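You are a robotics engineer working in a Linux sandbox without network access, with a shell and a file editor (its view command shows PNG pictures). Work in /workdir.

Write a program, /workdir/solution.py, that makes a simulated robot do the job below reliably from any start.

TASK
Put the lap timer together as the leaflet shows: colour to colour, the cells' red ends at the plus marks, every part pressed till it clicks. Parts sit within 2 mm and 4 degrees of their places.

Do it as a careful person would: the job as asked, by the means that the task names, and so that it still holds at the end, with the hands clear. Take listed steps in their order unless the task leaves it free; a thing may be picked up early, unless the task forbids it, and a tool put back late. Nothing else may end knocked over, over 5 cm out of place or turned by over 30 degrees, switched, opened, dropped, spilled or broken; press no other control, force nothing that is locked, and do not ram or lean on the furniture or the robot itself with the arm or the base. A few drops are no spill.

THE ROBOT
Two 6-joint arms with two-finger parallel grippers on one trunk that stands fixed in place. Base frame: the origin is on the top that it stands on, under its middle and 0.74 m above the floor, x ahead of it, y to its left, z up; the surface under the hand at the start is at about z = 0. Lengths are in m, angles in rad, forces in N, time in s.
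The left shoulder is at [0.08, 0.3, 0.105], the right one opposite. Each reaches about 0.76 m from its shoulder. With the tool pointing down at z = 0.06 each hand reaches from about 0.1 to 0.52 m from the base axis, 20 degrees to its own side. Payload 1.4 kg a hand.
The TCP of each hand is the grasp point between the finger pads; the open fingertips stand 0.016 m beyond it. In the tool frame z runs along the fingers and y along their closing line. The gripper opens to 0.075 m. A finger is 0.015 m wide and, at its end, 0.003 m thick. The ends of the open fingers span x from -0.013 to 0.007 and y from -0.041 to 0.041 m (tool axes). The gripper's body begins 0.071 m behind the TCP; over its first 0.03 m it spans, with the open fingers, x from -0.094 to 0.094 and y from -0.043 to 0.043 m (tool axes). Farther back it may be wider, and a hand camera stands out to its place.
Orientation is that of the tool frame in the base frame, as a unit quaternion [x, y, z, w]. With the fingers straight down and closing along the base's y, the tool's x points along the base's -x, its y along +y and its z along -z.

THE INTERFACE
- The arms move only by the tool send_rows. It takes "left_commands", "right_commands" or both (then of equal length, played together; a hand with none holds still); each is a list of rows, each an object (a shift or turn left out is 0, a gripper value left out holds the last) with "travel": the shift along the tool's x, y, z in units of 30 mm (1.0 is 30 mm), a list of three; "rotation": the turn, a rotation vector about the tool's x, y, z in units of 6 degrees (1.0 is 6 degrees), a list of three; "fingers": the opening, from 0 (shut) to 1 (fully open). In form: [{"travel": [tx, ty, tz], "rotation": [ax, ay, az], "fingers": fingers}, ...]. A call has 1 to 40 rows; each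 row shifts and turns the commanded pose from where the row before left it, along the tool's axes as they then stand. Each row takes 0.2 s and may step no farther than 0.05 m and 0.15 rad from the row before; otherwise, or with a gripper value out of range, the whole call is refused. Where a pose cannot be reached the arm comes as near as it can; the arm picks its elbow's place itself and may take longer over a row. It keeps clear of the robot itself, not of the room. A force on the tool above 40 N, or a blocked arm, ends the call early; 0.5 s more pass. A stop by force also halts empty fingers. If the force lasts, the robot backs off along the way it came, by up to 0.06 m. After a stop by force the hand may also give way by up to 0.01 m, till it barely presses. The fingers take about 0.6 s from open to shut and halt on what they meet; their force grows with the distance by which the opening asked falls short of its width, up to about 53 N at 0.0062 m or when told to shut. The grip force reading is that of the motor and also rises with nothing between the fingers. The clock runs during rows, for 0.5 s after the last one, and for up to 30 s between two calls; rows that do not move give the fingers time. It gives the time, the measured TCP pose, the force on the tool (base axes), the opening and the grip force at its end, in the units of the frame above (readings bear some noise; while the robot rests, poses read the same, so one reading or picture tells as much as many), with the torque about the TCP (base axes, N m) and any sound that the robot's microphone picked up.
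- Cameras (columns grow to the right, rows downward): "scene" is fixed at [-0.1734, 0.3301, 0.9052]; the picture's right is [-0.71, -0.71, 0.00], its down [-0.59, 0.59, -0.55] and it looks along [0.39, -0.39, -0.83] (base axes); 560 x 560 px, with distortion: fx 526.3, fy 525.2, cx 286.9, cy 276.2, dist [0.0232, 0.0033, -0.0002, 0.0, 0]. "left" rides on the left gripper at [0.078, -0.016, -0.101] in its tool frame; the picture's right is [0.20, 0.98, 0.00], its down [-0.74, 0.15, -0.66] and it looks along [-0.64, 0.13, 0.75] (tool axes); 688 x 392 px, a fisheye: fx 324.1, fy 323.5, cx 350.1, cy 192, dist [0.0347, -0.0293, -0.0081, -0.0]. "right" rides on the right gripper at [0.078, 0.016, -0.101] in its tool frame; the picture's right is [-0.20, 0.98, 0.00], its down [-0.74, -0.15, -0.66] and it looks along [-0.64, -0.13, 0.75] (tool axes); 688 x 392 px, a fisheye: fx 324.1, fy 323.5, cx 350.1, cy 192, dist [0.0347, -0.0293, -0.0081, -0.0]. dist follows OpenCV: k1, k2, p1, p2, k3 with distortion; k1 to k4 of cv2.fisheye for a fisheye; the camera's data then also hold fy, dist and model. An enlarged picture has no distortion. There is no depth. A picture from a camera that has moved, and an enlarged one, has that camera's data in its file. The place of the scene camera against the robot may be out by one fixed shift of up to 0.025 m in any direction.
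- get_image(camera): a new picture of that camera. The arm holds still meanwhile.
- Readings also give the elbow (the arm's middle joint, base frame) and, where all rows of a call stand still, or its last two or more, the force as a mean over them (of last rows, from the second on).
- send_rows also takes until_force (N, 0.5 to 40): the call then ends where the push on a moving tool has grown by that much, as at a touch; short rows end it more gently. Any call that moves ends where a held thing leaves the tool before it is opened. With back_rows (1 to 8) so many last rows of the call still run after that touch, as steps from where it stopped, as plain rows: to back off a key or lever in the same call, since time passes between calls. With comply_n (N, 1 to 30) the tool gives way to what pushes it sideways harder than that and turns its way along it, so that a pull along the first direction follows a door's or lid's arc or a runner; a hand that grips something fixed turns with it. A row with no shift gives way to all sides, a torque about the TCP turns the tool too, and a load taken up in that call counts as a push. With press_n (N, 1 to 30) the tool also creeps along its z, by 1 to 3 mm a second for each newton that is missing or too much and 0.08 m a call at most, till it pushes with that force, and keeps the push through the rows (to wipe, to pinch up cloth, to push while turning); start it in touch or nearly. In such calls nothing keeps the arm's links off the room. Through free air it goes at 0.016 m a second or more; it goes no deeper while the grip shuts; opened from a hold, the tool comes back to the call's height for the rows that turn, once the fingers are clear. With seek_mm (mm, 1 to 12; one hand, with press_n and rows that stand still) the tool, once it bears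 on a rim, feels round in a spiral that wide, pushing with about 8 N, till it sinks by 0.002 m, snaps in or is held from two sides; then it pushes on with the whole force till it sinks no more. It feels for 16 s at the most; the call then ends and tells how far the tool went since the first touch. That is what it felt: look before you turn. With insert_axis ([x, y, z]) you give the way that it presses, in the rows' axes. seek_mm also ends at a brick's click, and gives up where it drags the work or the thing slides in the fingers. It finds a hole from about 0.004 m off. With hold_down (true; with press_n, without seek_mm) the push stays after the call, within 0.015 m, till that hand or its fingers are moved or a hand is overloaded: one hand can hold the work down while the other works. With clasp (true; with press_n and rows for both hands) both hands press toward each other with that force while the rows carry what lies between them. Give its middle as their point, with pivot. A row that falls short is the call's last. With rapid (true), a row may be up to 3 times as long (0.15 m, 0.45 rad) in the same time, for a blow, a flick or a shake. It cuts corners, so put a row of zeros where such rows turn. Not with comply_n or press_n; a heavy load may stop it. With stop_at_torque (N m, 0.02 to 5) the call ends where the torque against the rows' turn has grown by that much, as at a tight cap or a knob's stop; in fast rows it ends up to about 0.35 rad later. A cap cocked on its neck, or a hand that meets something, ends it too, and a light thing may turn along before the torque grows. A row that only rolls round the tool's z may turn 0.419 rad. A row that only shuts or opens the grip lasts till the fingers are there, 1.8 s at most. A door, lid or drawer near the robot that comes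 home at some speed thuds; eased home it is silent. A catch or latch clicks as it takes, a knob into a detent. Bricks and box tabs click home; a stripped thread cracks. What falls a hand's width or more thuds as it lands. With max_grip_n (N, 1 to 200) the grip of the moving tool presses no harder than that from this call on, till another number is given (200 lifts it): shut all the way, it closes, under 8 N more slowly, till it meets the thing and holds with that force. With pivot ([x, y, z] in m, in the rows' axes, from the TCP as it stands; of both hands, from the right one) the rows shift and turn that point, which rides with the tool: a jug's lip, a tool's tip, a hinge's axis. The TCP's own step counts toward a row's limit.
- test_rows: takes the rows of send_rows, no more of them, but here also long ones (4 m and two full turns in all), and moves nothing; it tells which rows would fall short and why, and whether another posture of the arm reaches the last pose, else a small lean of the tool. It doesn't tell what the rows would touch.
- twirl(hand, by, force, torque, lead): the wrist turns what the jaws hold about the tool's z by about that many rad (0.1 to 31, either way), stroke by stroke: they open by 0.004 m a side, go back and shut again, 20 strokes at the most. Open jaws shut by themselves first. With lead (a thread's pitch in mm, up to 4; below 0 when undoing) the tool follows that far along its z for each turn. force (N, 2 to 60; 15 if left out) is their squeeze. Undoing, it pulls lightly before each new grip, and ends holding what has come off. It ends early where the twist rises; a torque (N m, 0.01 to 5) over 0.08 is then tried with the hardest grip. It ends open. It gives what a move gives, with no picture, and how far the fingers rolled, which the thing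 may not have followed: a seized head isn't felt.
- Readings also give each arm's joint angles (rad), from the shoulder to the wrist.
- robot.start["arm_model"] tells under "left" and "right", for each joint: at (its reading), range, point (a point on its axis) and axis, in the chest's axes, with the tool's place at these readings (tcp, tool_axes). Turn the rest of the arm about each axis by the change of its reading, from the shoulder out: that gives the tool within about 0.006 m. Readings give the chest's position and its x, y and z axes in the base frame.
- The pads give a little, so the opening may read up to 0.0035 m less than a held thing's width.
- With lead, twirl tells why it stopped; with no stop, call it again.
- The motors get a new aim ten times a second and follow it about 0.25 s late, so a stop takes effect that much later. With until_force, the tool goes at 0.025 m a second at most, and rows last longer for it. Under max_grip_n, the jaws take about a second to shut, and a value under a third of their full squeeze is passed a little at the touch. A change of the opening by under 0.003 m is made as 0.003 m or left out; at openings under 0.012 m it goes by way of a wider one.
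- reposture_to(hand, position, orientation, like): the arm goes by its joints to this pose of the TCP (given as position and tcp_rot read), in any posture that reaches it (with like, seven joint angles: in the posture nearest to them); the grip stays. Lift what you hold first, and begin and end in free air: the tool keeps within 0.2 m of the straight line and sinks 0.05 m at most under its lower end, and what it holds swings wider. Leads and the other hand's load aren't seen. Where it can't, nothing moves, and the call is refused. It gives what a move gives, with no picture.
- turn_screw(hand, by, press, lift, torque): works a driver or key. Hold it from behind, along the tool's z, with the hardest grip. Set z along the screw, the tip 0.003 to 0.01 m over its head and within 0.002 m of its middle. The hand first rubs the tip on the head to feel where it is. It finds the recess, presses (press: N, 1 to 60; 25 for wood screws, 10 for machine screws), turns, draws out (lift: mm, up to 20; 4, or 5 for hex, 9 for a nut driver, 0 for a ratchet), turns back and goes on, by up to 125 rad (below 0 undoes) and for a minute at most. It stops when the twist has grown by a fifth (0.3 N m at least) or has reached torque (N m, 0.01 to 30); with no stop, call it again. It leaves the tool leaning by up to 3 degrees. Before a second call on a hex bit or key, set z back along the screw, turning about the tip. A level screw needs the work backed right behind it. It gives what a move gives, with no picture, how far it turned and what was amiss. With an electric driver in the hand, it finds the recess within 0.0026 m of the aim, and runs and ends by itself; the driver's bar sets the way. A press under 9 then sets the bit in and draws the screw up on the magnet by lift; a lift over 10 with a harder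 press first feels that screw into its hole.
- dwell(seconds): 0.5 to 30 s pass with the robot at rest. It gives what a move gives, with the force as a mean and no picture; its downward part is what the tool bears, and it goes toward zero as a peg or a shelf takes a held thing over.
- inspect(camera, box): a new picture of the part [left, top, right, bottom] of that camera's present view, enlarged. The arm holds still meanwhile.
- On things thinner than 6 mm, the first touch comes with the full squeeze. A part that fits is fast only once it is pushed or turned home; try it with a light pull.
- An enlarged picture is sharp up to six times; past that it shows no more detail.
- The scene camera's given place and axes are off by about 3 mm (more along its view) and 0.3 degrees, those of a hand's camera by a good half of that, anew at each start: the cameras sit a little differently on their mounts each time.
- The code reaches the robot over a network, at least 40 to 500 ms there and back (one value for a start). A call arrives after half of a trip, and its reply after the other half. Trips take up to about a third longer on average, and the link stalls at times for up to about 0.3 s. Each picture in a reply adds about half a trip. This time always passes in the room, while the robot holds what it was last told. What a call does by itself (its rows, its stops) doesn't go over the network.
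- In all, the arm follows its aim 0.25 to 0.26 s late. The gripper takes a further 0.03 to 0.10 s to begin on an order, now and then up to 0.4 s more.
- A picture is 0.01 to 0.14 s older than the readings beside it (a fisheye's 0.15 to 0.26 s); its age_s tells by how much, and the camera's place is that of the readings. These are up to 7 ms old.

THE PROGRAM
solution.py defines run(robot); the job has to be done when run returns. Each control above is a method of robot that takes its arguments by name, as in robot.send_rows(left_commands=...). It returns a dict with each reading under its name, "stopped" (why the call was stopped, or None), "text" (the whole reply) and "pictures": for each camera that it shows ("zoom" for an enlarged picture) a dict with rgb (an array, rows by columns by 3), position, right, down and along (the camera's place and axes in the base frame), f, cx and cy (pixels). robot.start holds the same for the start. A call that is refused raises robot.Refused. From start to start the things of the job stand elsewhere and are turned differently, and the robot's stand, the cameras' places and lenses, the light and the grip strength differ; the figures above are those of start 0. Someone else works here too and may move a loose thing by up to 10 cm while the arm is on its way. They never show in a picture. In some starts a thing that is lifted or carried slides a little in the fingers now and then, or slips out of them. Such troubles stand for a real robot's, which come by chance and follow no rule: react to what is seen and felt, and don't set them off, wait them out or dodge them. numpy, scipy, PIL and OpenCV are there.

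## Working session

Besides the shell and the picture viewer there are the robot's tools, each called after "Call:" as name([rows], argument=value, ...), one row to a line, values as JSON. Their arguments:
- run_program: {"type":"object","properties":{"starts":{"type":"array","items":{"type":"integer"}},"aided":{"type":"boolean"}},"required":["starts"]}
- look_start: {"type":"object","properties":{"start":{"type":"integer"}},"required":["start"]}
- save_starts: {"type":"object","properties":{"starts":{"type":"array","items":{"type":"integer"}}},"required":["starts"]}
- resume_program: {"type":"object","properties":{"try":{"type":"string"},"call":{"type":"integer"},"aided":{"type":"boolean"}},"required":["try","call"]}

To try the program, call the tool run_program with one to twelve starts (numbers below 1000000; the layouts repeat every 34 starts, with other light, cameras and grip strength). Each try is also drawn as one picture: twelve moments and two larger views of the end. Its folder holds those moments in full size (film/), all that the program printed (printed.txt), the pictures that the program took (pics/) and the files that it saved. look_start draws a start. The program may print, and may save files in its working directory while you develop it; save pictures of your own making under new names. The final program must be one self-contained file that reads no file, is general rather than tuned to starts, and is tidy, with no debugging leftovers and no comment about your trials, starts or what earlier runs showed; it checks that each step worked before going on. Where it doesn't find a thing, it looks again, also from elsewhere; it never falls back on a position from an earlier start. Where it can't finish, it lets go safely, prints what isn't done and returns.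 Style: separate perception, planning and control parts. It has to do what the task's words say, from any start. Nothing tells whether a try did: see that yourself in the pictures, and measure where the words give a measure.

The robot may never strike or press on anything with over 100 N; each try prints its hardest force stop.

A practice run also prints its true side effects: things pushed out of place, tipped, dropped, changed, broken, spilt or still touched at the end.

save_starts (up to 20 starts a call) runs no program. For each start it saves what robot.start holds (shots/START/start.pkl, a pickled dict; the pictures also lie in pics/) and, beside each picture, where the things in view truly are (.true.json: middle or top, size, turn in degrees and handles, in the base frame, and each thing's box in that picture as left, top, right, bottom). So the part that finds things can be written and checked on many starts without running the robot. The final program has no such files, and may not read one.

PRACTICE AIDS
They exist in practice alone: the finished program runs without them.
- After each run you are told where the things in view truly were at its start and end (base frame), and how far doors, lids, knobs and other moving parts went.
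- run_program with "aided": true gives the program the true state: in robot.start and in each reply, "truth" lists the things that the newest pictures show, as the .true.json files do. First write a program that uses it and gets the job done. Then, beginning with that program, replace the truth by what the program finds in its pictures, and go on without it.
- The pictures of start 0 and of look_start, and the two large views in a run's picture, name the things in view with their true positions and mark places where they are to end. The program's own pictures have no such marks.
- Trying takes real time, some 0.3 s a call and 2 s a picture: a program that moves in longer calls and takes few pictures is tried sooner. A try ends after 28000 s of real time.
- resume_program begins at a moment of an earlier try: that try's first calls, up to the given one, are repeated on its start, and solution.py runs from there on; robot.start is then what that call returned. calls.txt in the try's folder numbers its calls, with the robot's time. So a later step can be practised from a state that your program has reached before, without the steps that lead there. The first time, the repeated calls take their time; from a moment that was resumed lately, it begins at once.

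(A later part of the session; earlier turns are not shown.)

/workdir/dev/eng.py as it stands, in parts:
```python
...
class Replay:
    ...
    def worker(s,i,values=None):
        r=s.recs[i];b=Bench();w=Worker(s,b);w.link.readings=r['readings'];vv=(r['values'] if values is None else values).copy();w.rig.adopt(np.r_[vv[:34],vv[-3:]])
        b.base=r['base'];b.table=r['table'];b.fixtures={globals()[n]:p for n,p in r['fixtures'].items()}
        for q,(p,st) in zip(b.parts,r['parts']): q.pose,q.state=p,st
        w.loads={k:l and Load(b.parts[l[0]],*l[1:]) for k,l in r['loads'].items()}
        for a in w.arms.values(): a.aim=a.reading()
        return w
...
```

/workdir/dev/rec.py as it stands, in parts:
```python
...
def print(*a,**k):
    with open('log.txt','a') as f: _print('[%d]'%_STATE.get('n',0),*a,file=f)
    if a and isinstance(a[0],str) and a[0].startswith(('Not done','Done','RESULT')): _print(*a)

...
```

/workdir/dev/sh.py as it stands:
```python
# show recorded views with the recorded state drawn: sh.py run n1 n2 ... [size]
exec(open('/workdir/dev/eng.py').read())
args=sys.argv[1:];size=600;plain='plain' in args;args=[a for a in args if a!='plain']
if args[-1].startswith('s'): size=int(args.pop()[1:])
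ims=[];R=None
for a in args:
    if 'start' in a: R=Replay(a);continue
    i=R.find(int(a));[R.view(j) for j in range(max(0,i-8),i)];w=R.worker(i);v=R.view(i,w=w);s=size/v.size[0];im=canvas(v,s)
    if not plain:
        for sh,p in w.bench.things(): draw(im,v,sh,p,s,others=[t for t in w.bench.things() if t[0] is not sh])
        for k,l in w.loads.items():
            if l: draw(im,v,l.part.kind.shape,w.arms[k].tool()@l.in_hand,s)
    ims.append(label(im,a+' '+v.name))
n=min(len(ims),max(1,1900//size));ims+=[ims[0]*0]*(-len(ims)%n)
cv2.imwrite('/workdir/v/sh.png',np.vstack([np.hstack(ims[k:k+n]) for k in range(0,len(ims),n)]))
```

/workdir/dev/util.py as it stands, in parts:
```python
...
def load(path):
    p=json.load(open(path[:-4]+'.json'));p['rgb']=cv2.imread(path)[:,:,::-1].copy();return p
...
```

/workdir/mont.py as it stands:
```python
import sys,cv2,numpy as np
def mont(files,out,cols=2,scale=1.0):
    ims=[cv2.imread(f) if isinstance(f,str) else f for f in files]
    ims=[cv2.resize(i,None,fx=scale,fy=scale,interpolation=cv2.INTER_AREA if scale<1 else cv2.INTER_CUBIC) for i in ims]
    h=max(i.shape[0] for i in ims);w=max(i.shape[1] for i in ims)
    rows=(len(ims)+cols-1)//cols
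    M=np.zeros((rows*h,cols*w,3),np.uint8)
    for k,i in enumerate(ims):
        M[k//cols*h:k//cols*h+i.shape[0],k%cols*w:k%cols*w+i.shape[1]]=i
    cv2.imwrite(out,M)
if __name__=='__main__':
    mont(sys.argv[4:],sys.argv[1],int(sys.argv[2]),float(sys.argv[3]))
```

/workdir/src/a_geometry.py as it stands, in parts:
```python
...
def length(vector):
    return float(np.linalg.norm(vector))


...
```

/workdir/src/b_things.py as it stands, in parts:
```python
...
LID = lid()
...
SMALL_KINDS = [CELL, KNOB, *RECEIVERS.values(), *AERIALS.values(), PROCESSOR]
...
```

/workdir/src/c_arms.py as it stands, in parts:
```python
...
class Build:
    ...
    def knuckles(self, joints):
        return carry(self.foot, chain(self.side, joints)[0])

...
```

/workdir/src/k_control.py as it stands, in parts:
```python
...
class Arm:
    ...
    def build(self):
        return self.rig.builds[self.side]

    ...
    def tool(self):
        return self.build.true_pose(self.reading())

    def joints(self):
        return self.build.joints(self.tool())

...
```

Call:
run_program(starts=[7,1,9,11])

```text
start 7: the program ran to its end; ended at 801 s after 376 calls; force stops 0; side effects: none; picture: runs/017_start7/film.png
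truly, at the start (base frame, m): red receiver middle [0.489, 0.487, 0.011], turned -89.0 degrees; yellow receiver middle [0.317, 0.345, 0.011], turned -140.0 degrees; green receiver middle [0.406, 0.182, 0.011], turned -44.0 degrees; blue receiver middle [0.406, 0.242, 0.011], turned 136.0 degrees; purple cell middle [0.29, -0.077, 0.009], turned 125.0 degrees; purple cell middle [0.147, -0.018, 0.013], turned -118.0 degrees; processor module middle [0.199, -0.182, 0.014], turned -76.0 degrees; grey timer lid middle [0.443, -0.242, 0.024], turned -16.0 degrees; red stub aerial middle [0.48, 0.15, 0.008], turned 56.0 degrees; yellow stub aerial middle [0.466, 0.398, 0.008], turned 111.0 degrees; green stub aerial middle [0.423, 0.127, 0.008], turned -15.0 degrees; blue stub aerial middle [0.315, 0.279, 0.008], turned -53.0 degrees; orange menu knob middle [0.236, -0.301, 0.008], turned -40.0 degrees; peg block middle [0.38, 0.385, 0.011], turned -90.0 degrees; timer base middle [0.3, 0.13, 0.016], turned -90.0 degrees; leaflet middle [0.609, 0.147, 0.133], turned -90.0 degrees
truly, at the end (base frame, m): red receiver middle [0.334, 0.202, 0.037], turned -90.0 degrees; yellow receiver middle [0.334, 0.154, 0.037], turned -90.0 degrees; green receiver middle [0.334, 0.106, 0.037], turned -90.0 degrees; blue receiver middle [0.334, 0.058, 0.037], turned -90.0 degrees; purple cell middle [0.266, 0.192, 0.033], turned -91.0 degrees; grey timer lid middle [0.443, -0.242, 0.024], turned -16.0 degrees; red stub aerial middle [0.48, 0.15, 0.008], turned 56.0 degrees; yellow stub aerial middle [0.466, 0.398, 0.008], turned 111.0 degrees; green stub aerial middle [0.423, 0.127, 0.008], turned -15.0 degrees; blue stub aerial middle [0.315, 0.279, 0.008], turned -53.0 degrees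; orange menu knob middle [0.236, -0.301, 0.008], turned -40.0 degrees; timer base middle [0.3, 0.13, 0.016], turned -90.0 degrees; peg block middle [0.38, 0.385, 0.011], turned -90.0 degrees; leaflet middle [0.609, 0.147, 0.133], turned -90.0 degrees
RESULT ['cell', 'processor', 'lid', 'red aerial', 'yellow aerial', 'green aerial', 'blue aerial', 'knob'] troubles 4 cpu 183

start 1: the program ran to its end; ended at 730 s after 309 calls; force stops 0; side effects: none; picture: runs/017_start1/film.png
truly, at the start (base frame, m): red receiver middle [0.431, 0.301, 0.011], turned -2.0 degrees; yellow receiver middle [0.139, 0.11, 0.011], turned -30.0 degrees; green receiver middle [0.424, 0.411, 0.011], turned -63.0 degrees; blue receiver middle [0.374, 0.328, 0.011], turned 152.0 degrees; purple cell middle [0.022, -0.135, 0.009], turned -74.0 degrees; purple cell middle [0.254, -0.213, 0.009], turned -110.0 degrees; processor module middle [0.157, -0.241, 0.014], turned -2.0 degrees; grey timer lid middle [0.422, -0.24, 0.024], turned 147.0 degrees; red stub aerial middle [0.279, 0.398, 0.008], turned 120.0 degrees; yellow stub aerial middle [0.264, 0.278, 0.008], turned -174.0 degrees; green stub aerial middle [0.326, 0.277, 0.02], turned -88.0 degrees; blue stub aerial middle [0.428, 0.236, 0.008], turned 91.0 degrees; orange menu knob middle [0.26, -0.353, 0.008], turned -137.0 degrees; peg block middle [0.33, 0.335, 0.011], turned -90.0 degrees; leaflet middle [0.559, 0.12, 0.133], turned -90.0 degrees; timer base middle [0.25, 0.08, 0.016], turned -90.0 degrees
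truly, at the end (base frame, m): red receiver middle [0.284, 0.152, 0.037], turned -89.0 degrees; yellow receiver middle [0.284, 0.104, 0.037], turned -90.0 degrees; green receiver middle [0.284, 0.056, 0.037], turned -90.0 degrees; blue receiver middle [0.045, 0.614, 0.011], turned 93.0 degrees; purple cell middle [0.022, -0.135, 0.009], turned -74.0 degrees; purple cell middle [0.254, -0.213, 0.009], turned -110.0 degrees; processor module middle [0.157, -0.241, 0.014], turned -2.0 degrees; grey timer lid middle [0.422, -0.24, 0.024], turned 147.0 degrees; red stub aerial middle [0.279, 0.398, 0.008], turned 120.0 degrees; yellow stub aerial middle [0.264, 0.278, 0.008], turned -174.0 degrees; green stub aerial middle [0.326, 0.277, 0.02], turned -88.0 degrees; blue stub aerial middle [0.428, 0.236, 0.008], turned 91.0 degrees; orange menu knob middle [0.26, -0.353, 0.008], turned -137.0 degrees; cell rest middle [0.207, -0.11, 0.004], turned -90.0 degrees; peg block middle [0.33, 0.335, 0.011], turned -90.0 degrees
RESULT ['blue receiver', 'cell', 'cell', 'processor', 'lid', 'red aerial', 'yellow aerial', 'green aerial', 'blue aerial', 'knob'] troubles 3 cpu 221

start 9: the program ran to its end; ended at 760 s after 307 calls; force stops 0; side effects: timer rx blue is still touched; picture: runs/017_start9/film.png
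truly, at the start (base frame, m): red receiver middle [0.428, 0.011, 0.011], turned -83.0 degrees; yellow receiver middle [0.209, 0.431, 0.011], turned 2.0 degrees; green receiver middle [0.302, 0.355, 0.011], turned -138.0 degrees; blue receiver middle [0.272, 0.231, 0.011], turned -121.0 degrees; purple cell middle [0.17, -0.218, 0.009], turned -17.0 degrees; purple cell middle [0.166, -0.053, 0.013], turned -79.0 degrees; processor module middle [0.252, -0.277, 0.014], turned 142.0 degrees; grey timer lid middle [0.403, -0.225, 0.024], turned -90.0 degrees; red stub aerial middle [0.292, 0.426, 0.008], turned -162.0 degrees; yellow stub aerial middle [0.327, 0.436, 0.008], turned -162.0 degrees; green stub aerial middle [0.157, 0.088, 0.008], turned -95.0 degrees; blue stub aerial middle [0.368, 0.492, 0.008], turned -69.0 degrees; orange menu knob middle [0.436, -0.395, 0.008], turned 155.0 degrees; peg block middle [0.38, 0.285, 0.011], turned -90.0 degrees; leaflet middle [0.601, 0.099, 0.133], turned -95.0 degrees; timer base middle [0.3, 0.03, 0.016], turned -90.0 degrees
truly, at the end (base frame, m): red receiver middle [0.336, 0.094, 0.039], turned -74.0 degrees; yellow receiver middle [0.334, 0.054, 0.037], turned -90.0 degrees; green receiver middle [0.048, 0.138, 0.011], turned 6.0 degrees; blue receiver middle [0.272, -0.396, 0.091], turned -120.0 degrees; purple cell middle [0.17, -0.218, 0.009], turned -17.0 degrees; purple cell middle [0.166, -0.053, 0.013], turned -79.0 degrees; processor module middle [0.252, -0.277, 0.014], turned 142.0 degrees; grey timer lid middle [0.403, -0.225, 0.024], turned -90.0 degrees; red stub aerial middle [0.292, 0.426, 0.008], turned -162.0 degrees; yellow stub aerial middle [0.327, 0.436, 0.008], turned -162.0 degrees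; green stub aerial middle [0.157, 0.088, 0.008], turned -95.0 degrees; blue stub aerial middle [0.368, 0.492, 0.008], turned -69.0 degrees; orange menu knob middle [0.436, -0.395, 0.008], turned 155.0 degrees; peg block middle [0.38, 0.285, 0.011], turned -90.0 degrees; cell rest middle [0.141, -0.058, 0.004], turned -79.0 degrees; timer base middle [0.3, 0.03, 0.016], turned -90.0 degrees
RESULT ['red receiver', 'green receiver', 'blue receiver', 'cell', 'cell', 'processor', 'lid', 'red aerial', 'yellow aerial', 'green aerial', 'blue aerial', 'knob'] troubles 5 cpu 189

start 11: the program ran to its end; ended at 864 s after 369 calls; force stops 0; side effects: none; picture: runs/017_start11/film.png
truly, at the start (base frame, m): red receiver middle [0.405, -0.014, 0.011], turned -88.0 degrees; yellow receiver middle [0.09, -0.084, 0.011], turned 80.0 degrees; green receiver middle [0.393, 0.205, 0.011], turned -89.0 degrees; blue receiver middle [0.193, 0.039, 0.011], turned 77.0 degrees; purple cell middle [-0.035, -0.289, 0.009], turned 113.0 degrees; processor module middle [0.116, -0.168, 0.014], turned -45.0 degrees; grey timer lid middle [0.415, -0.441, 0.024], turned -50.0 degrees; red stub aerial middle [0.346, -0.139, 0.008], turned -12.0 degrees; yellow stub aerial middle [0.161, 0.148, 0.008], turned -144.0 degrees; green stub aerial middle [0.406, 0.1, 0.008], turned 116.0 degrees; blue stub aerial middle [0.397, -0.11, 0.008], turned -179.0 degrees; orange menu knob middle [0.195, -0.542, 0.008], turned -44.0 degrees; peg block middle [0.33, 0.135, 0.011], turned -90.0 degrees; cell rest middle [0.207, -0.31, 0.004], turned -90.0 degrees; timer base middle [0.25, -0.12, 0.016], turned -90.0 degrees; leaflet middle [0.564, -0.081, 0.133], turned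 -92.0 degrees
truly, at the end (base frame, m): red receiver middle [0.215, -0.723, 0.021], turned 17.0 degrees; yellow receiver middle [0.284, -0.096, 0.037], turned -90.0 degrees; green receiver middle [0.284, -0.144, 0.037], turned -90.0 degrees; blue receiver middle [0.284, -0.192, 0.037], turned -90.0 degrees; purple cell middle [-0.035, -0.289, 0.009], turned 113.0 degrees; purple cell middle [0.171, -0.444, 0.009], turned -103.0 degrees; processor module middle [0.116, -0.168, 0.014], turned -45.0 degrees; grey timer lid middle [0.415, -0.441, 0.024], turned -50.0 degrees; red stub aerial middle [0.346, -0.139, 0.008], turned -12.0 degrees; green stub aerial middle [0.406, 0.1, 0.008], turned 116.0 degrees; blue stub aerial middle [0.397, -0.11, 0.008], turned -179.0 degrees; orange menu knob middle [0.195, -0.542, 0.008], turned -44.0 degrees; timer base middle [0.25, -0.12, 0.016], turned -90.0 degrees; cell rest middle [0.207, -0.31, 0.004], turned -90.0 degrees; peg block middle [0.33, 0.135, 0.011], turned -90.0 degrees; leaflet middle [0.564, -0.081, 0.133], turned -92.0 degrees
RESULT ['red receiver', 'cell', 'cell', 'processor', 'lid', 'red aerial', 'yellow aerial', 'green aerial', 'blue aerial', 'knob'] troubles 3 cpu 231
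```

```bash
cd /workdir; cat > dev/lg.sh <<'EOF'
#!/bin/bash
# compact log: lg.sh run [from-call] [to-call]
awk -v a=${2:-0} -v b=${3:-99999} '{n=substr($1,2,length($1)-2)+0; if(n>=a&&n<=b) print}' /workdir/runs/$1/log.txt | sed -e 's/  */ /g' -e 's/\[ /[/g' -e 's/ \]/]/g' | cut -c1-${W:-170}
EOF
chmod +x dev/lg.sh; dev/lg.sh 017_start7 290; echo; dev/lg.sh 017_start9 160 | grep -v "sank\|width"
```

```text
[291] examine blue receiver [830, 828, 667, 662, 668, 668] q0.95 f0.92 [-2.9 1.3 -1.6 0.3 -0.8 -0.3]
[291] take blue receiver left cost 0.0 tool [0.275 0.552 0.023] [0.009 -0.011 -1.] w 0.034 0.048
[296] sank False [1.1 1.3 -0.5 -0.1 -0.2 -0.2]
[297] width 0.033
[299] in hand [798, 799, 718] q0.90 f0.93 [-0.5 1.1 -0.9 0.2 0.3 0.1]
[299] == blue receiver held t 662 cpu 174
[302] seat blue receiver left cost 0.0 tool [0.333 0.057 0.039] [-0.002 0.006 -1.] w 0.034 0.048
[303] in hand [730, 727, 716] q0.86 f0.93 [-1.4 -0.7 0.3 0.1 -0.4 0.2]
[303] timer 0.74 550 [1. -1.1 -0.4 -0.5 -0.2 0.] [0.09 0.13 0.39 0.31 0.19 0.08]
[303] off by [-1.1 -0.2 -0.1 0.1 -0.3 0.1]
[307] above [-0.2 -0.1 2.2 -0. -0. -0.2]
[308] touch True [0.4 -0.3 0.1 -0.3 -0.1 -0.4] 0
[310] press 6 True [0.1 -0.5 0.2 -0.3 -0.1 -0.4] 0
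[311] press 9 True [0.4 -0.2 0.1 -0.3 -0.3 -0.4] 0
[312] press 12 True [0.3 -0.2 0.1 -0.3 -0.3 -0.4] 0
[313] press 16 True [0.1 -0.1 -0.4 -0.3 -0.4 -0.4] 0
[314] press 20 True [0.1 -0.2 -0.3 -0.4 -0.6 -0.4] 0
[315] press 25 True [0.2 0. -0.5 -0.6 -0.8 -0.4] 0
[318] == blue receiver placed t 694 cpu 176
[323] timer 0.51 922 [0.3 -0.3 -0.6 0.3 0.1 0.5] [0.13 0.1 0.24 0.18 0.24 0.07]
[327] press 6 True [0.9 -0.3 2.9 0.3 -0.1 0.] 0
[328] press 9 True [0.9 -0.4 2.2 0.2 -0.3 0.] 0
[329] press 12 True [0.9 -0.9 1.1 0. -0.5 0.] 0
[330] send_rows: heard: snap | stopped in row 4 (right hand): FORCE
[330] press 16 True [0.4 -1.5 0.5 -0.1 -0.5 0.2] 1
[331] == cell loose t 719 cpu 178
[336] examine cell [1233, 1235, 1232, 120, -137, 439] q0.98 f0.96 [1.2 -0.9 4.4 1.5 1.2 0.8]
[336] take cell left cost 0.3 tool [0.298 -0.086 0.022] [-0.149 -0. -0.989] w 0.018000000000000002 0.032
[341] sank False [0.8 0.3 0.5 -0.3 0.2 0.1]
[342] width 0.0168
[344] in hand [835, 823, 277] q0.78 f0.94 [0.4 -0.2 -0.9 -0.1 -0.1 -0.7]
[344] == cell held t 742 cpu 180
[346] seat cell left cost 0.2 tool [0.267 0.202 0.036] [-0.173 -0.003 -0.985] w 0.018000000000000002 0.032
[347] in hand [787, 789, 247] q0.83 f0.84 [1.3 0. -1.1 0. 0.3 0.1]
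[347] timer 0.7 586 [0.2 1.8 -0.6 0. 0.1 0.2] [0.08 0.14 0.31 0.27 0.18 0.08]
[347] off by [0.7 -1.5 0.2 -0.5 -0. -0.6]
[351] above [0. 0.5 1.3 -0.1 -0.1 0.2]
[352] touch True [0.1 0.2 14.4 -0.1 -0.1 0.] 0
[354] send_rows: the left tool went since the first touch: [0.0005, 0.0022, 0.0]
[354] seek [0.4 2.3 14. -0. -0.1 -0.1] 0
[355] press 6 True [0.2 2.6 13.6 0. 0.1 -0.1] 0
[356] press 9 True [-0.1 2.7 12.7 0.1 0. -0.1] 0
[357] press 12 True [0.3 2.7 12.3 -0. 0. 0.] 0
[358] press 16 True [0. 2.7 11.2 -0. 0.2 0.1] 0
[359] press 20 True [0.1 2.7 10.9 -0.1 0.2 0.1] 0
[360] press 25 True [-0.4 2.4 10.8 -0.2 0.2 0.] 0
[363] == cell placed t 785 cpu 182
[366] timer 0.61 691 [0.2 0.9 -0.3 -0.3 0.1 0.2] [0.08 0.14 0.37 0.27 0.26 0.08]
[370] press 6 True [0.8 -0.6 7.1 -0.2 -0.1 -0.] 0
[371] press 9 True [0.5 -0.8 7.1 -0.2 -0.1 -0.1] 0
[372] press 12 True [0. -0.8 7.6 -0.2 -0.1 -0.1] 0
[373] press 16 True [-0.1 -0.8 7.5 -0.2 -0.1 -0.1] 0
[374] press 20 True [-0.7 -0.6 7.1 -0.2 0.1 -0.1] 0
[375] press 25 True [-1.5 -2.2 6.3 -1.4 0.1 -0.2] 0
[376] == cell loose t 801 cpu 183
[376] Trouble: nothing round the cell can be moved
[376] == cell loose t 801 cpu 183
[376] Trouble: nothing round the cell can be moved
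[376] == cell loose t 801 cpu 183
[376] Trouble: nothing round the cell can be moved
[376] RESULT ['cell', 'processor', 'lid', 'red aerial', 'yellow aerial', 'green aerial', 'blue aerial', 'knob'] troubles 4 cpu 183

[162] set down left cost 3.8 tool [0.095 0.5 0.022] [-0.643 0. -0.766] up [0. 0. 1.]
[163] in hand [810, 656, 818] q0.82 f0.94 [1.2 -0.7 0.5 -0.3 0.3 -0.1]
[166] == red receiver loose t 445 cpu 128
[169] examine red receiver [817, 676, 665, 678, 813, 666] q0.94 f0.92 [-6.6 1. -0.7 0.5 0.3 -0.3]
[169] take red receiver left cost 0.0 tool [0.092 0.501 0.024] [-0.006 -0.009 -1.] w 0.034 0.048
[177] in hand [722, 720, 715] q0.83 f0.90 [-1.1 0.2 -0.1 0.1 1. -0.3]
[177] == red receiver held t 466 cpu 132
[180] send_rows: stopped in row 30 (left hand): the held thing left the tool; the commanded pose is now the measured one
[180] Trouble: the left arm was stopped: stopped in row 30 (left hand): the held thing left the tool; the commanded pose is now the measured one
[181] == yellow receiver loose t 484 cpu 132
[184] examine yellow receiver [1169, 1175, 877, 1176, 877, 873] q0.97 f0.99 [-1.6 -10.1 -0.2 -0.9 1.4 2.1]
[184] take yellow receiver left cost 6.7 tool [0.202 0.43 0.018] [0.007 0.001 -1.] w 0.034 0.048
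[192] in hand [898, 1005, 885] q0.87 f0.97 [0.3 -0.7 -0.7 -0.1 -1.5 -0.2]
[192] == yellow receiver held t 507 cpu 140
[194] set down left cost 6.6 tool [0.187 0.456 0.02] [0. 0. -1.] up [1. 0. 0.]
[195] in hand [1027, 1038, 947] q0.91 f0.96 [-0.9 0.5 -0.7 0.1 -0.2 0.3]
[198] == yellow receiver loose t 525 cpu 143
[201] examine yellow receiver [848, 837, 463, 455, 461, 194] q0.94 f0.83 [-0.3 -2. -1. 0.2 0.8 0.5]
[201] take yellow receiver left cost 4.1 tool [0.183 0.456 0.018] [0.488 0.004 -0.873] w 0.034 0.048
[209] in hand [747, 570, 552] q0.92 f0.77 [0.6 0.4 0.7 0.1 -0.9 -0.3]
[209] == yellow receiver held t 546 cpu 150
[212] set down left cost 3.7 tool [0.182 0.164 0.024] [-0.643 0. -0.766] up [0. 0. 1.]
[213] in hand [890, 584, 895] q0.87 f0.96 [0.9 -1.3 -0.3 0.1 3.1 0.1]
[216] == yellow receiver loose t 572 cpu 155
[219] examine yellow receiver [932, 940, 781, 769, 697, 782] q0.99 f0.99 [3.7 7.6 -3.3 -0.5 -0. -0.1]
[219] take yellow receiver left cost 0.0 tool [0.185 0.17 0.022] [0.007 -0.005 -1.] w 0.034 0.048
[227] in hand [818, 819, 718] q0.91 f0.97 [0.5 0.6 -0.9 -0.1 0.7 0.4]
[227] == yellow receiver held t 595 cpu 159
[229] seat yellow receiver left cost 0.0 tool [0.335 0.05 0.04] [-0.009 0.003 -1.] w 0.034 0.048
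[230] in hand [820, 810, 777] q0.90 f0.97 [-0.4 -2. -0.9 0.1 -0.2 -0.1]
[230] timer 0.71 881 [-1.3 -0.9 0.2 -0.1 -0.1 -0.1] [0.05 0.09 0.12 0.1 0.13 0.04]
[230] off by [0.7 2.2 1.8 0. 0.1 0.4]
[234] above [0.6 -0.2 2.9 -0.1 -0.2 0.2]
[235] touch True [0.4 0.5 -0. 0.1 -0.3 0.1] 0
[237] press 6 True [0.7 0.9 -0. 0.1 -0.3 0.2] 0
[238] press 9 True [0.7 1.1 0.2 0.1 -0.5 0.2] 0
[239] press 12 True [0.8 1.1 0.1 0.1 -0.5 0.2] 0
[240] press 16 True [0.8 1.1 -0.2 0.1 -0.5 0.2] 0
[241] press 20 True [0.9 1.1 -0.5 -0.1 -0.5 0.2] 0
[242] press 25 True [0.7 1.1 -0.8 0.1 -0.8 0.1] 0
[245] == yellow receiver placed t 624 cpu 160
[248] timer 0.61 917 [-1.4 0.1 -0.6 0.1 -0.2 -0.1] [0.1 0.06 0.14 0.12 0.21 0.06]
[252] press 6 True [-0.5 -0.1 0.7 0.2 -0.2 0.] 0
[253] press 9 True [-0.1 1.3 0.5 0.4 -0.4 -0.1] 0
[254] send_rows: heard: snap | stopped in row 3 (left hand): FORCE
[254] press 12 True [-0.6 1.8 0.6 0.5 -0.5 0.] 1
[255] == green receiver loose t 639 cpu 161
[258] examine green receiver [865, 865, 172, 864, -30, 127] q0.92 f0.93 [0.9 1.2 2.7 0.9 -0.3 0.]
[258] take green receiver left cost 4.4 tool [0.306 0.364 0.02] [-0.65 0.009 -0.76] w 0.034 0.048
[266] in hand [395, 286, 191] q0.65 f0.82 [0.9 -0.3 -2.3 -0.1 -0.4 0.]
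[266] == green receiver held t 664 cpu 168
[269] set down left cost 3.6 tool [0.053 0.12 0.02] [0.5 0. -0.866] up [0. 0. 1.]
[270] in hand [326, 165, 360] q0.57 f0.87 [-0.9 0.1 1.4 -0. 3.3 -0.1]
[273] == green receiver loose t 687 cpu 171
[278] examine green receiver [832, 688, 827, 653, 686, 827] q0.96 f0.94 [-4.2 3.1 -1.1 0.5 0.9 -0.8]
[278] take green receiver right cost 0.1 tool [0.058 0.123 0.024] [0.016 0.008 -1.] w 0.034 0.048
[286] in hand [755, 794, 689] q0.90 f0.93 [-0.1 0.1 -1.3 0.3 -0.1 0.1]
[286] == green receiver held t 712 cpu 174
[288] send_rows: stopped in row 6 (right hand): the held thing left the tool; the commanded pose is now the measured one
[288] Trouble: the right arm was stopped: stopped in row 6 (right hand): the held thing left the tool; the commanded pose is now the measured one
[288] == blue receiver loose t 715 cpu 175
[291] examine blue receiver [907, 905, 908, 544, 543, 178] q0.95 f0.94 [3.1 -0.2 3.4 -0.1 0.1 -1.]
[291] take blue receiver right cost 4.2 tool [0.279 0.238 0.021] [-0.648 -0.005 -0.762] w 0.034 0.048
[299] in hand [597, 595, 261] q0.85 f0.86 [0.4 0.5 -2. -0.3 0. 0.3]
[299] == blue receiver held t 736 cpu 181
[302] send_rows: the right forearm leant on something, up to 21 N | stops so far: 1 | stopped in row 22 (right hand): the arm was blocked; the commanded pose is now the m
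[302] Trouble: the right arm was stopped: stopped in row 22 (right hand): the arm was blocked; the commanded pose is now the measured one
[303] send_rows: the right forearm leant on something, up to 5 N | stops so far: 1
[303] == blue receiver held t 752 cpu 184
[305] send_rows: the right forearm leant on something, up to 17 N | stops so far: 2 | stopped in row 4 (right hand): the arm was blocked; the commanded pose is now the me
[305] Trouble: the right arm was stopped: stopped in row 4 (right hand): the arm was blocked; the commanded pose is now the measured one
[305] == blue receiver held t 756 cpu 186
[307] send_rows: the right forearm leant on something, up to 13 N | stops so far: 3 | stopped in row 3 (right hand): the arm was blocked; the commanded pose is now the me
[307] Trouble: the right arm was stopped: stopped in row 3 (right hand): the arm was blocked; the commanded pose is now the measured one
[307] RESULT ['red receiver', 'green receiver', 'blue receiver', 'cell', 'cell', 'processor', 'lid', 'red aerial', 'yellow aerial', 'green aerial', 'blue aerial', 'knob']
```

```bash
cd /workdir && for s in 7 1 11; do echo "== $s"; dev/lg.sh 017_start$s 100 | grep -a " seat \|touch\|snap\|Trouble\|press 25\|lost \['\|leant" | cut -c1-130; done; python dev/sh.py 017_start7 309 347 353 362 366 336 s600
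```

```text
== 7
[116] seat red receiver left cost 0.0 tool [0.336 0.202 0.043] [-0.065 0.026 -0.998] w 0.022 0.036
[124] touch True [0.1 -1.1 0.3 -0.1 -0.1 -0.3] 0
[126] send_rows: heard: snap | stopped in row 2 (left hand): FORCE
[176] seat yellow receiver left cost 0.0 tool [0.336 0.154 0.039] [-0.055 0.017 -0.998] w 0.022 0.036
[182] touch True [-0.3 -0.8 0.7 -0.3 0. -0.1] 0
[189] press 25 True [-0.8 -0.9 -0.2 -0.7 -0.4 -0.2] 0
[200] send_rows: heard: snap | stopped in row 3 (left hand): FORCE
[249] seat green receiver left cost 0.0 tool [0.337 0.106 0.04] [0.008 0.001 -1.] w 0.022 0.036
[255] touch True [0.1 -0.5 0.4 0.2 -0.1 0.] 0
[259] send_rows: heard: snap | stopped in row 3 (left hand): FORCE
[266] Trouble: the blue receiver is not where it was seen
[302] seat blue receiver left cost 0.0 tool [0.333 0.057 0.039] [-0.002 0.006 -1.] w 0.034 0.048
[308] touch True [0.4 -0.3 0.1 -0.3 -0.1 -0.4] 0
[315] press 25 True [0.2 0. -0.5 -0.6 -0.8 -0.4] 0
[330] send_rows: heard: snap | stopped in row 4 (right hand): FORCE
[346] seat cell left cost 0.2 tool [0.267 0.202 0.036] [-0.173 -0.003 -0.985] w 0.018000000000000002 0.032
[352] touch True [0.1 0.2 14.4 -0.1 -0.1 0.] 0
[354] send_rows: the left tool went since the first touch: [0.0005, 0.0022, 0.0]
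[360] press 25 True [-0.4 2.4 10.8 -0.2 0.2 0.] 0
[375] press 25 True [-1.5 -2.2 6.3 -1.4 0.1 -0.2] 0
[376] Trouble: nothing round the cell can be moved
[376] Trouble: nothing round the cell can be moved
[376] Trouble: nothing round the cell can be moved
== 1
[150] seat red receiver left cost 0.0 tool [0.284 0.152 0.039] [-0.004 0.005 -1.] w 0.022 0.036
[156] touch True [0.4 0.2 0.4 -0.1 0.1 0.] 0
[160] send_rows: heard: snap | stopped in row 3 (left hand): FORCE
[214] seat yellow receiver left cost 0.0 tool [0.282 0.102 0.043] [-0.009 0.011 -1.] w 0.034 0.048
[220] send_rows: heard: snap | stopped in row 4 (left hand): FORCE
[220] touch True [0. -0.6 -0.4 -0.2 -0.1 0.] 1
[272] seat green receiver left cost 0.0 tool [0.284 0.055 0.04] [0. 0.007 -1.] w 0.034 0.048
[278] touch True [-0.7 -0.5 0.1 -0.2 0.1 0.3] 0
[282] send_rows: heard: snap | stopped in row 3 (left hand): FORCE
[288] found [] lost ['green aerial']
[302] Trouble: the left arm was stopped: stopped in row 19 (left hand): the held thing left the tool; the commanded pose is now th
[309] Trouble: the hand can't be brought there
[309] Trouble: the hand can't be brought there
== 11
[119] Trouble: the right arm was stopped: stopped in row 24 (right hand): the held thing left the tool; the commanded pose is now 
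[153] seat yellow receiver right cost 0.0 tool [0.282 -0.095 0.047] [-0.01 -0.004 -1.] w 0.034 0.048
[159] touch True [-0.1 -0.1 3.2 0. -0. 0.1] 0
[163] send_rows: heard: snap | stopped in row 3 (right hand): FORCE
[217] seat green receiver right cost 0.0 tool [0.285 -0.143 0.04] [-0.003 -0.005 -1.] w 0.022 0.036
[223] touch True [-0.3 0.6 0. 0. -0.1 -0.1] 0
[226] send_rows: heard: snap | stopped in row 3 (right hand): FORCE
[263] seat blue receiver right cost 0.0 tool [0.283 -0.19 0.041] [0.012 0.006 -1.] w 0.034 0.048
[271] send_rows: heard: snap | stopped in row 4 (right hand): FORCE
[271] touch True [-0.2 -0.8 2.6 -0.5 0.1 0.1] 1
[369] Trouble: nothing round the red receiver can be moved
[369] Trouble: nothing round the red receiver can be movedTraceback (most recent call last):
  File "/workdir/dev/sh.py", line 8, in <module>
    i=R.find(int(a));[R.view(j) for j in range(max(0,i-8),i)];w=R.worker(i);v=R.view(i,w=w);s=size/v.size[0];im=canvas(v,s)
  File "<string>", line 47, in find
ValueError: 362 is not in list
```

```bash
cd /workdir && sed -i 's/    def find(s,n): return .*/    def find(s,n): return int(np.argmin([abs(r["n"]-n) for r in s.recs]))/' dev/eng.py && python dev/sh.py 017_start7 309 347 353 363 366 336 s600
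```

```text
(no output)
```

View /workdir/v/sh.png

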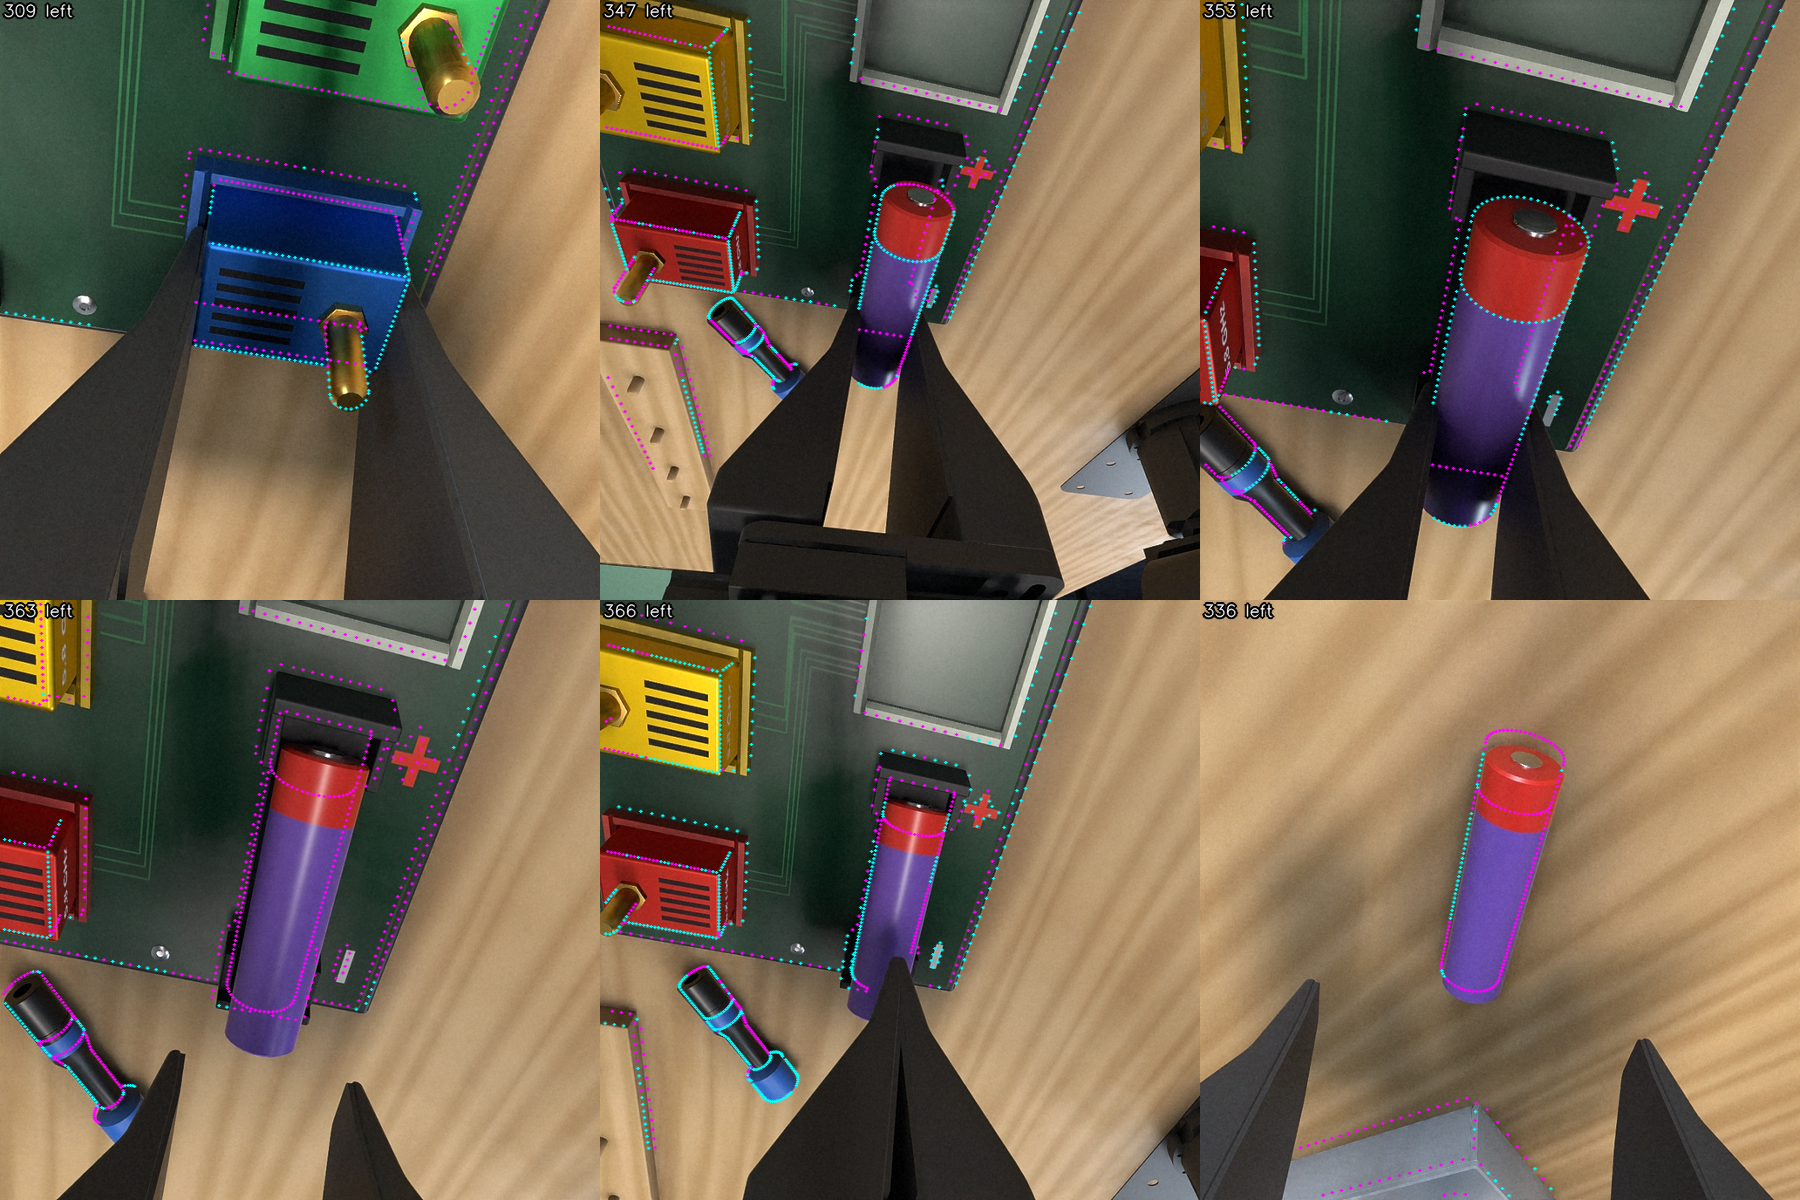

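```bash
cd /workdir && head -c 600 runs/017_start9/calls.txt; echo; grep -a "^ *\(17[7-9]\|18[01]\|28[6-9]\|30[0-3]\)\b" runs/017_start9/calls.txt | cut -c1-250; dev/lg.sh 017_start1 285 | cut -c1-150;  dev/lg.sh 017_start11 98 125| cut -c1-150; dev/lg.sh 017_start11 272 | cut -c1-150; ls runs/017_start9 runs/017_start9/film
```

```text
1 0.2 s test_rows
2 3.3 s send_rows
3 3.6 s test_rows
4 6.6 s send_rows
5 6.8 s inspect
6 7.9 s test_rows
7 12.2 s send_rows
8 12.4 s inspect
9 14.8 s test_rows
10 22.5 s send_rows
11 22.7 s inspect
12 25.1 s test_rows
13 28.5 s send_rows
14 28.7 s inspect
15 31.0 s test_rows
16 35.4 s send_rows
17 35.6 s inspect
18 37.4 s test_rows
19 44.2 s send_rows
20 44.4 s inspect
21 47.0 s test_rows
22 52.0 s send_rows
23 56.9 s send_rows
24 57.0 s inspect
25 59.8 s test_rows
26 64.2 s send_rows
27 64.5 s test_rows
28 68.8 s send_rows
29 68.9 s inspect
30 73.0 s test_rows
31 81.4 s send_rows
32 81.6 s i
177 466.3 s inspect
178 467.8 s test_rows
179 474.7 s send_rows
180 481.4 s send_rows
181 483.8 s send_rows
286 712.2 s inspect
287 713.6 s test_rows
288 715.2 s send_rows
289 717.9 s test_rows
300 738.9 s test_rows
301 744.3 s send_rows
302 749.4 s send_rows
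303 751.8 s send_rows
[285] == blue receiver loose t 661 cpu 188
[288] examine blue receiver [985, 977, 386, 637, 403, 650] q0.89 f0.94 [-1. 0.9 -0.7 -1.1 2.3 0.3]
[288] found [] lost ['green aerial']
[291] examine blue receiver [886, 892, 83, 894, -326, -60] q0.95 f0.92 [2. -1.4 1. -0.6 -2.8 -1.]
[291] take blue receiver left cost 4.5 tool [0.381 0.327 0.019] [-0.652 -0. -0.758] w 0.034 0.048
[296] sank False [0.6 0.8 -2.5 -0.2 -0.2 0.1]
[297] width 0.033
[299] in hand [369, 149, 132] q0.59 f0.85 [0.2 -0.1 -1.7 0.2 0.2 0.2]
[299] == blue receiver held t 700 cpu 205
[302] send_rows: stopped in row 19 (left hand): the held thing left the tool; the commanded pose is now the measured one
[302] Trouble: the left arm was stopped: stopped in row 19 (left hand): the held thing left the tool; the commanded pose is now the measured one
[303] == blue receiver loose t 716 cpu 208
[306] found [('green aerial', [326.0, 278.0, 10.0])] lost []
[309] found [('blue receiver', [42.0, 617.0, 10.0])] lost []
[309] == blue receiver loose t 730 cpu 215
[309] Trouble: the hand can't be brought there
[309] == blue receiver loose t 730 cpu 218
[309] Trouble: the hand can't be brought there
[309] RESULT ['blue receiver', 'cell', 'cell', 'processor', 'lid', 'red aerial', 'yellow aerial', 'green aerial', 'blue aerial', 'knob'] troubles 3 cp
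[102] found [('blue receiver', [193.0, 40.0, 11.0])] lost []
[102] slab 0.53 (array([0.328, 0.136]), 90.0)
[102] slab 0.54 (array([0.206, -0.31]), 90.0)
[102] == red receiver loose t 297 cpu 118
[105] examine red receiver [976, 1000, 987, 621, 799, 805] q0.94 f0.94 [-0.5 1.4 3.5 0.5 1.2 -0.3]
[108] examine red receiver [895, 895, 897, 596, 596, 169] q0.95 f0.91 [0.3 1.2 0.5 -0.9 -0.1 0.2]
[108] take red receiver right cost 4.1 tool [0.404 -0.005 0.02] [-0.643 0. -0.766] w 0.034 0.048
[113] sank False [1.1 -0.2 0.4 -0. 0.2 -0.]
[114] width 0.0333
[116] in hand [581, 486, 216] q0.85 f0.85 [0.7 -0.6 -2.5 0. -0.1 0.2]
[116] == red receiver held t 334 cpu 130
[119] send_rows: heard: thud | stopped in row 24 (right hand): the held thing left the tool; the commanded pose is now the measured one
[119] Trouble: the right arm was stopped: stopped in row 24 (right hand): the held thing left the tool; the commanded pose is now the measured one
[119] == yellow receiver loose t 350 cpu 133
[124] examine yellow receiver [706, 962, 700, 237, 700, 125] q0.95 f0.98 [1.2 -1. -0.5 -8.3 -179.4 -6.2]
[124] take yellow receiver left cost 4.7 tool [0.089 -0.088 0.018] [-0.638 -0.008 -0.77] w 0.034 0.048
[275] == red receiver loose t 654 cpu 197
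[350] test_rows: right hand would fall short: row 7.. (row 7: the arm would meet the robot's body; short by 0.008 m and 0.017 rad; another posture of 
[351] test_rows: right hand would fall short: row 6 (row 6: the arm would meet the robot's body; short by 0.003 m and 0.0 rad; another posture of the 
[369] found [('red receiver', [209.0, -731.0, 20.0])] lost []
[369] == red receiver loose t 864 cpu 231
[369] Trouble: nothing round the red receiver can be moved
[369] == red receiver loose t 864 cpu 231
[369] Trouble: nothing round the red receiver can be moved
[369] RESULT ['red receiver', 'cell', 'cell', 'processor', 'lid', 'red aerial', 'yellow aerial', 'green aerial', 'blue aerial', 'knob'] troubles 3 cpu
runs/017_start9:
calls.txt
ck
film
film.png
log.txt
pics
printed.txt
solution.py
start.pkl
views.pkl

runs/017_start9/film:
00_0s.png
01_29s.png
02_60s.png
03_98s.png
04_137s.png
05_189s.png
06_256s.png
07_322s.png
08_405s.png
09_507s.png
10_629s.png
11_760s.png
```

View /workdir/runs/017_start9/film.png

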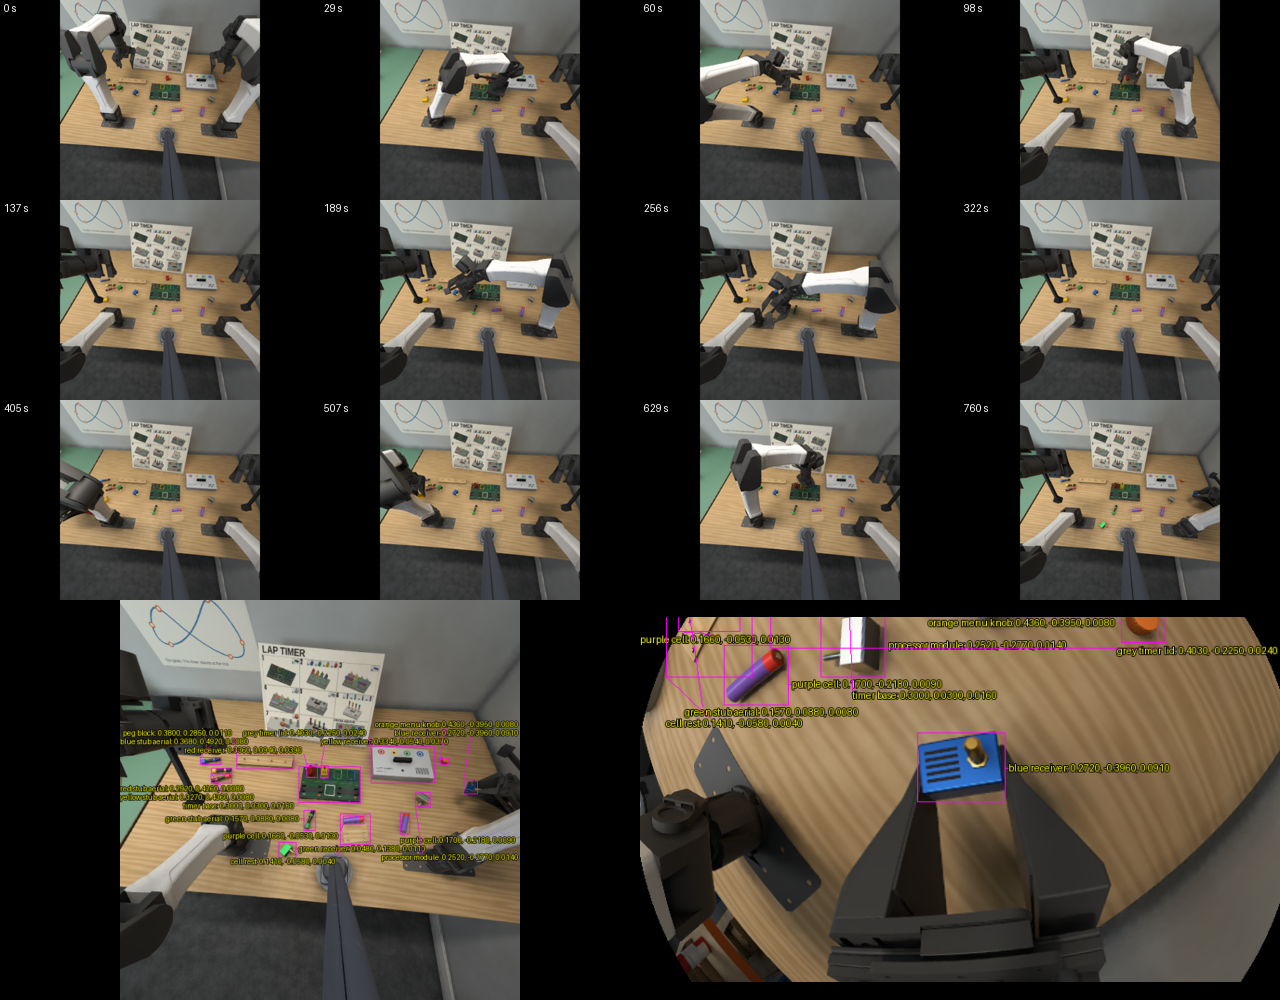

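```bash
cd /workdir && cat > dev/ckl.py <<'EOF'
# load a checkpoint offline: job=ck(run,n)
exec(open('/workdir/dev/eng.py').read())
exec(open('/workdir/src/z_job.py').read())
class _R: pass
def ck(run,n=None):
    d='/workdir/runs/'+run+'/ck/';ns=sorted(int(f[:-4]) for f in os.listdir(d));n=ns[-1] if n is None else max(k for k in ns if k<=n)
    N={k:globals()[k] for k in('BASE','LEAFLET','PEG_BLOCK','CELL_REST')}
    for k in SMALL_KINDS+[LID]: N[k.name]=k;N[k.name+' shape']=k.shape
    class U(pickle.Unpickler):
        def persistent_load(s,k): return _R() if k=='robot' else globals()[k[6:]] if k.startswith('class:') else N[k]
    return U(open(d+'%d.pkl'%n,'rb')).load()[0]
EOF
cat > /tmp/a.py <<'EOF'
exec(open('/workdir/dev/ckl.py').read())
for r in ('017_start9','017_start7','017_start1','017_start11'):
    j=ck(r);b=j.bench;print(r,b.table.ravel(),(b.table-b.base[:2,3]).ravel())
for n in (303,305):
    j=ck('017_start9',n);a=j.worker.arms['right'];print(a.joints(),a.build.knuckles(a.joints()),a.tool()[:3,3])
EOF
python /tmp/a.py
```

```text
017_start9 [-0.06 -0.58  0.72  0.65] [-0.361 -0.61   0.419  0.62 ]
017_start7 [-0.06 -0.47  0.72  0.74] [-0.361 -0.6    0.419  0.61 ]
017_start1 [-0.11 -0.53  0.67  0.67] [-0.36 -0.61  0.42  0.59]
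017_start11 [-0.11 -0.72  0.67  0.47] [-0.359 -0.6    0.421  0.59 ]
[-0.963  0.029  2.05   1.271  1.104  1.072] [[ 0.069 -0.314  0.107]
 [ 0.072 -0.318  0.371]
 [ 0.211 -0.519  0.307]
 [ 0.203 -0.507  0.234]] [ 0.266 -0.406  0.11 ]
[-0.965  0.054  2.09   1.229  1.101  1.07 ] [[ 0.069 -0.314  0.107]
 [ 0.075 -0.324  0.371]
 [ 0.212 -0.52   0.291]
 [ 0.203 -0.507  0.219]] [ 0.265 -0.404  0.096]
```

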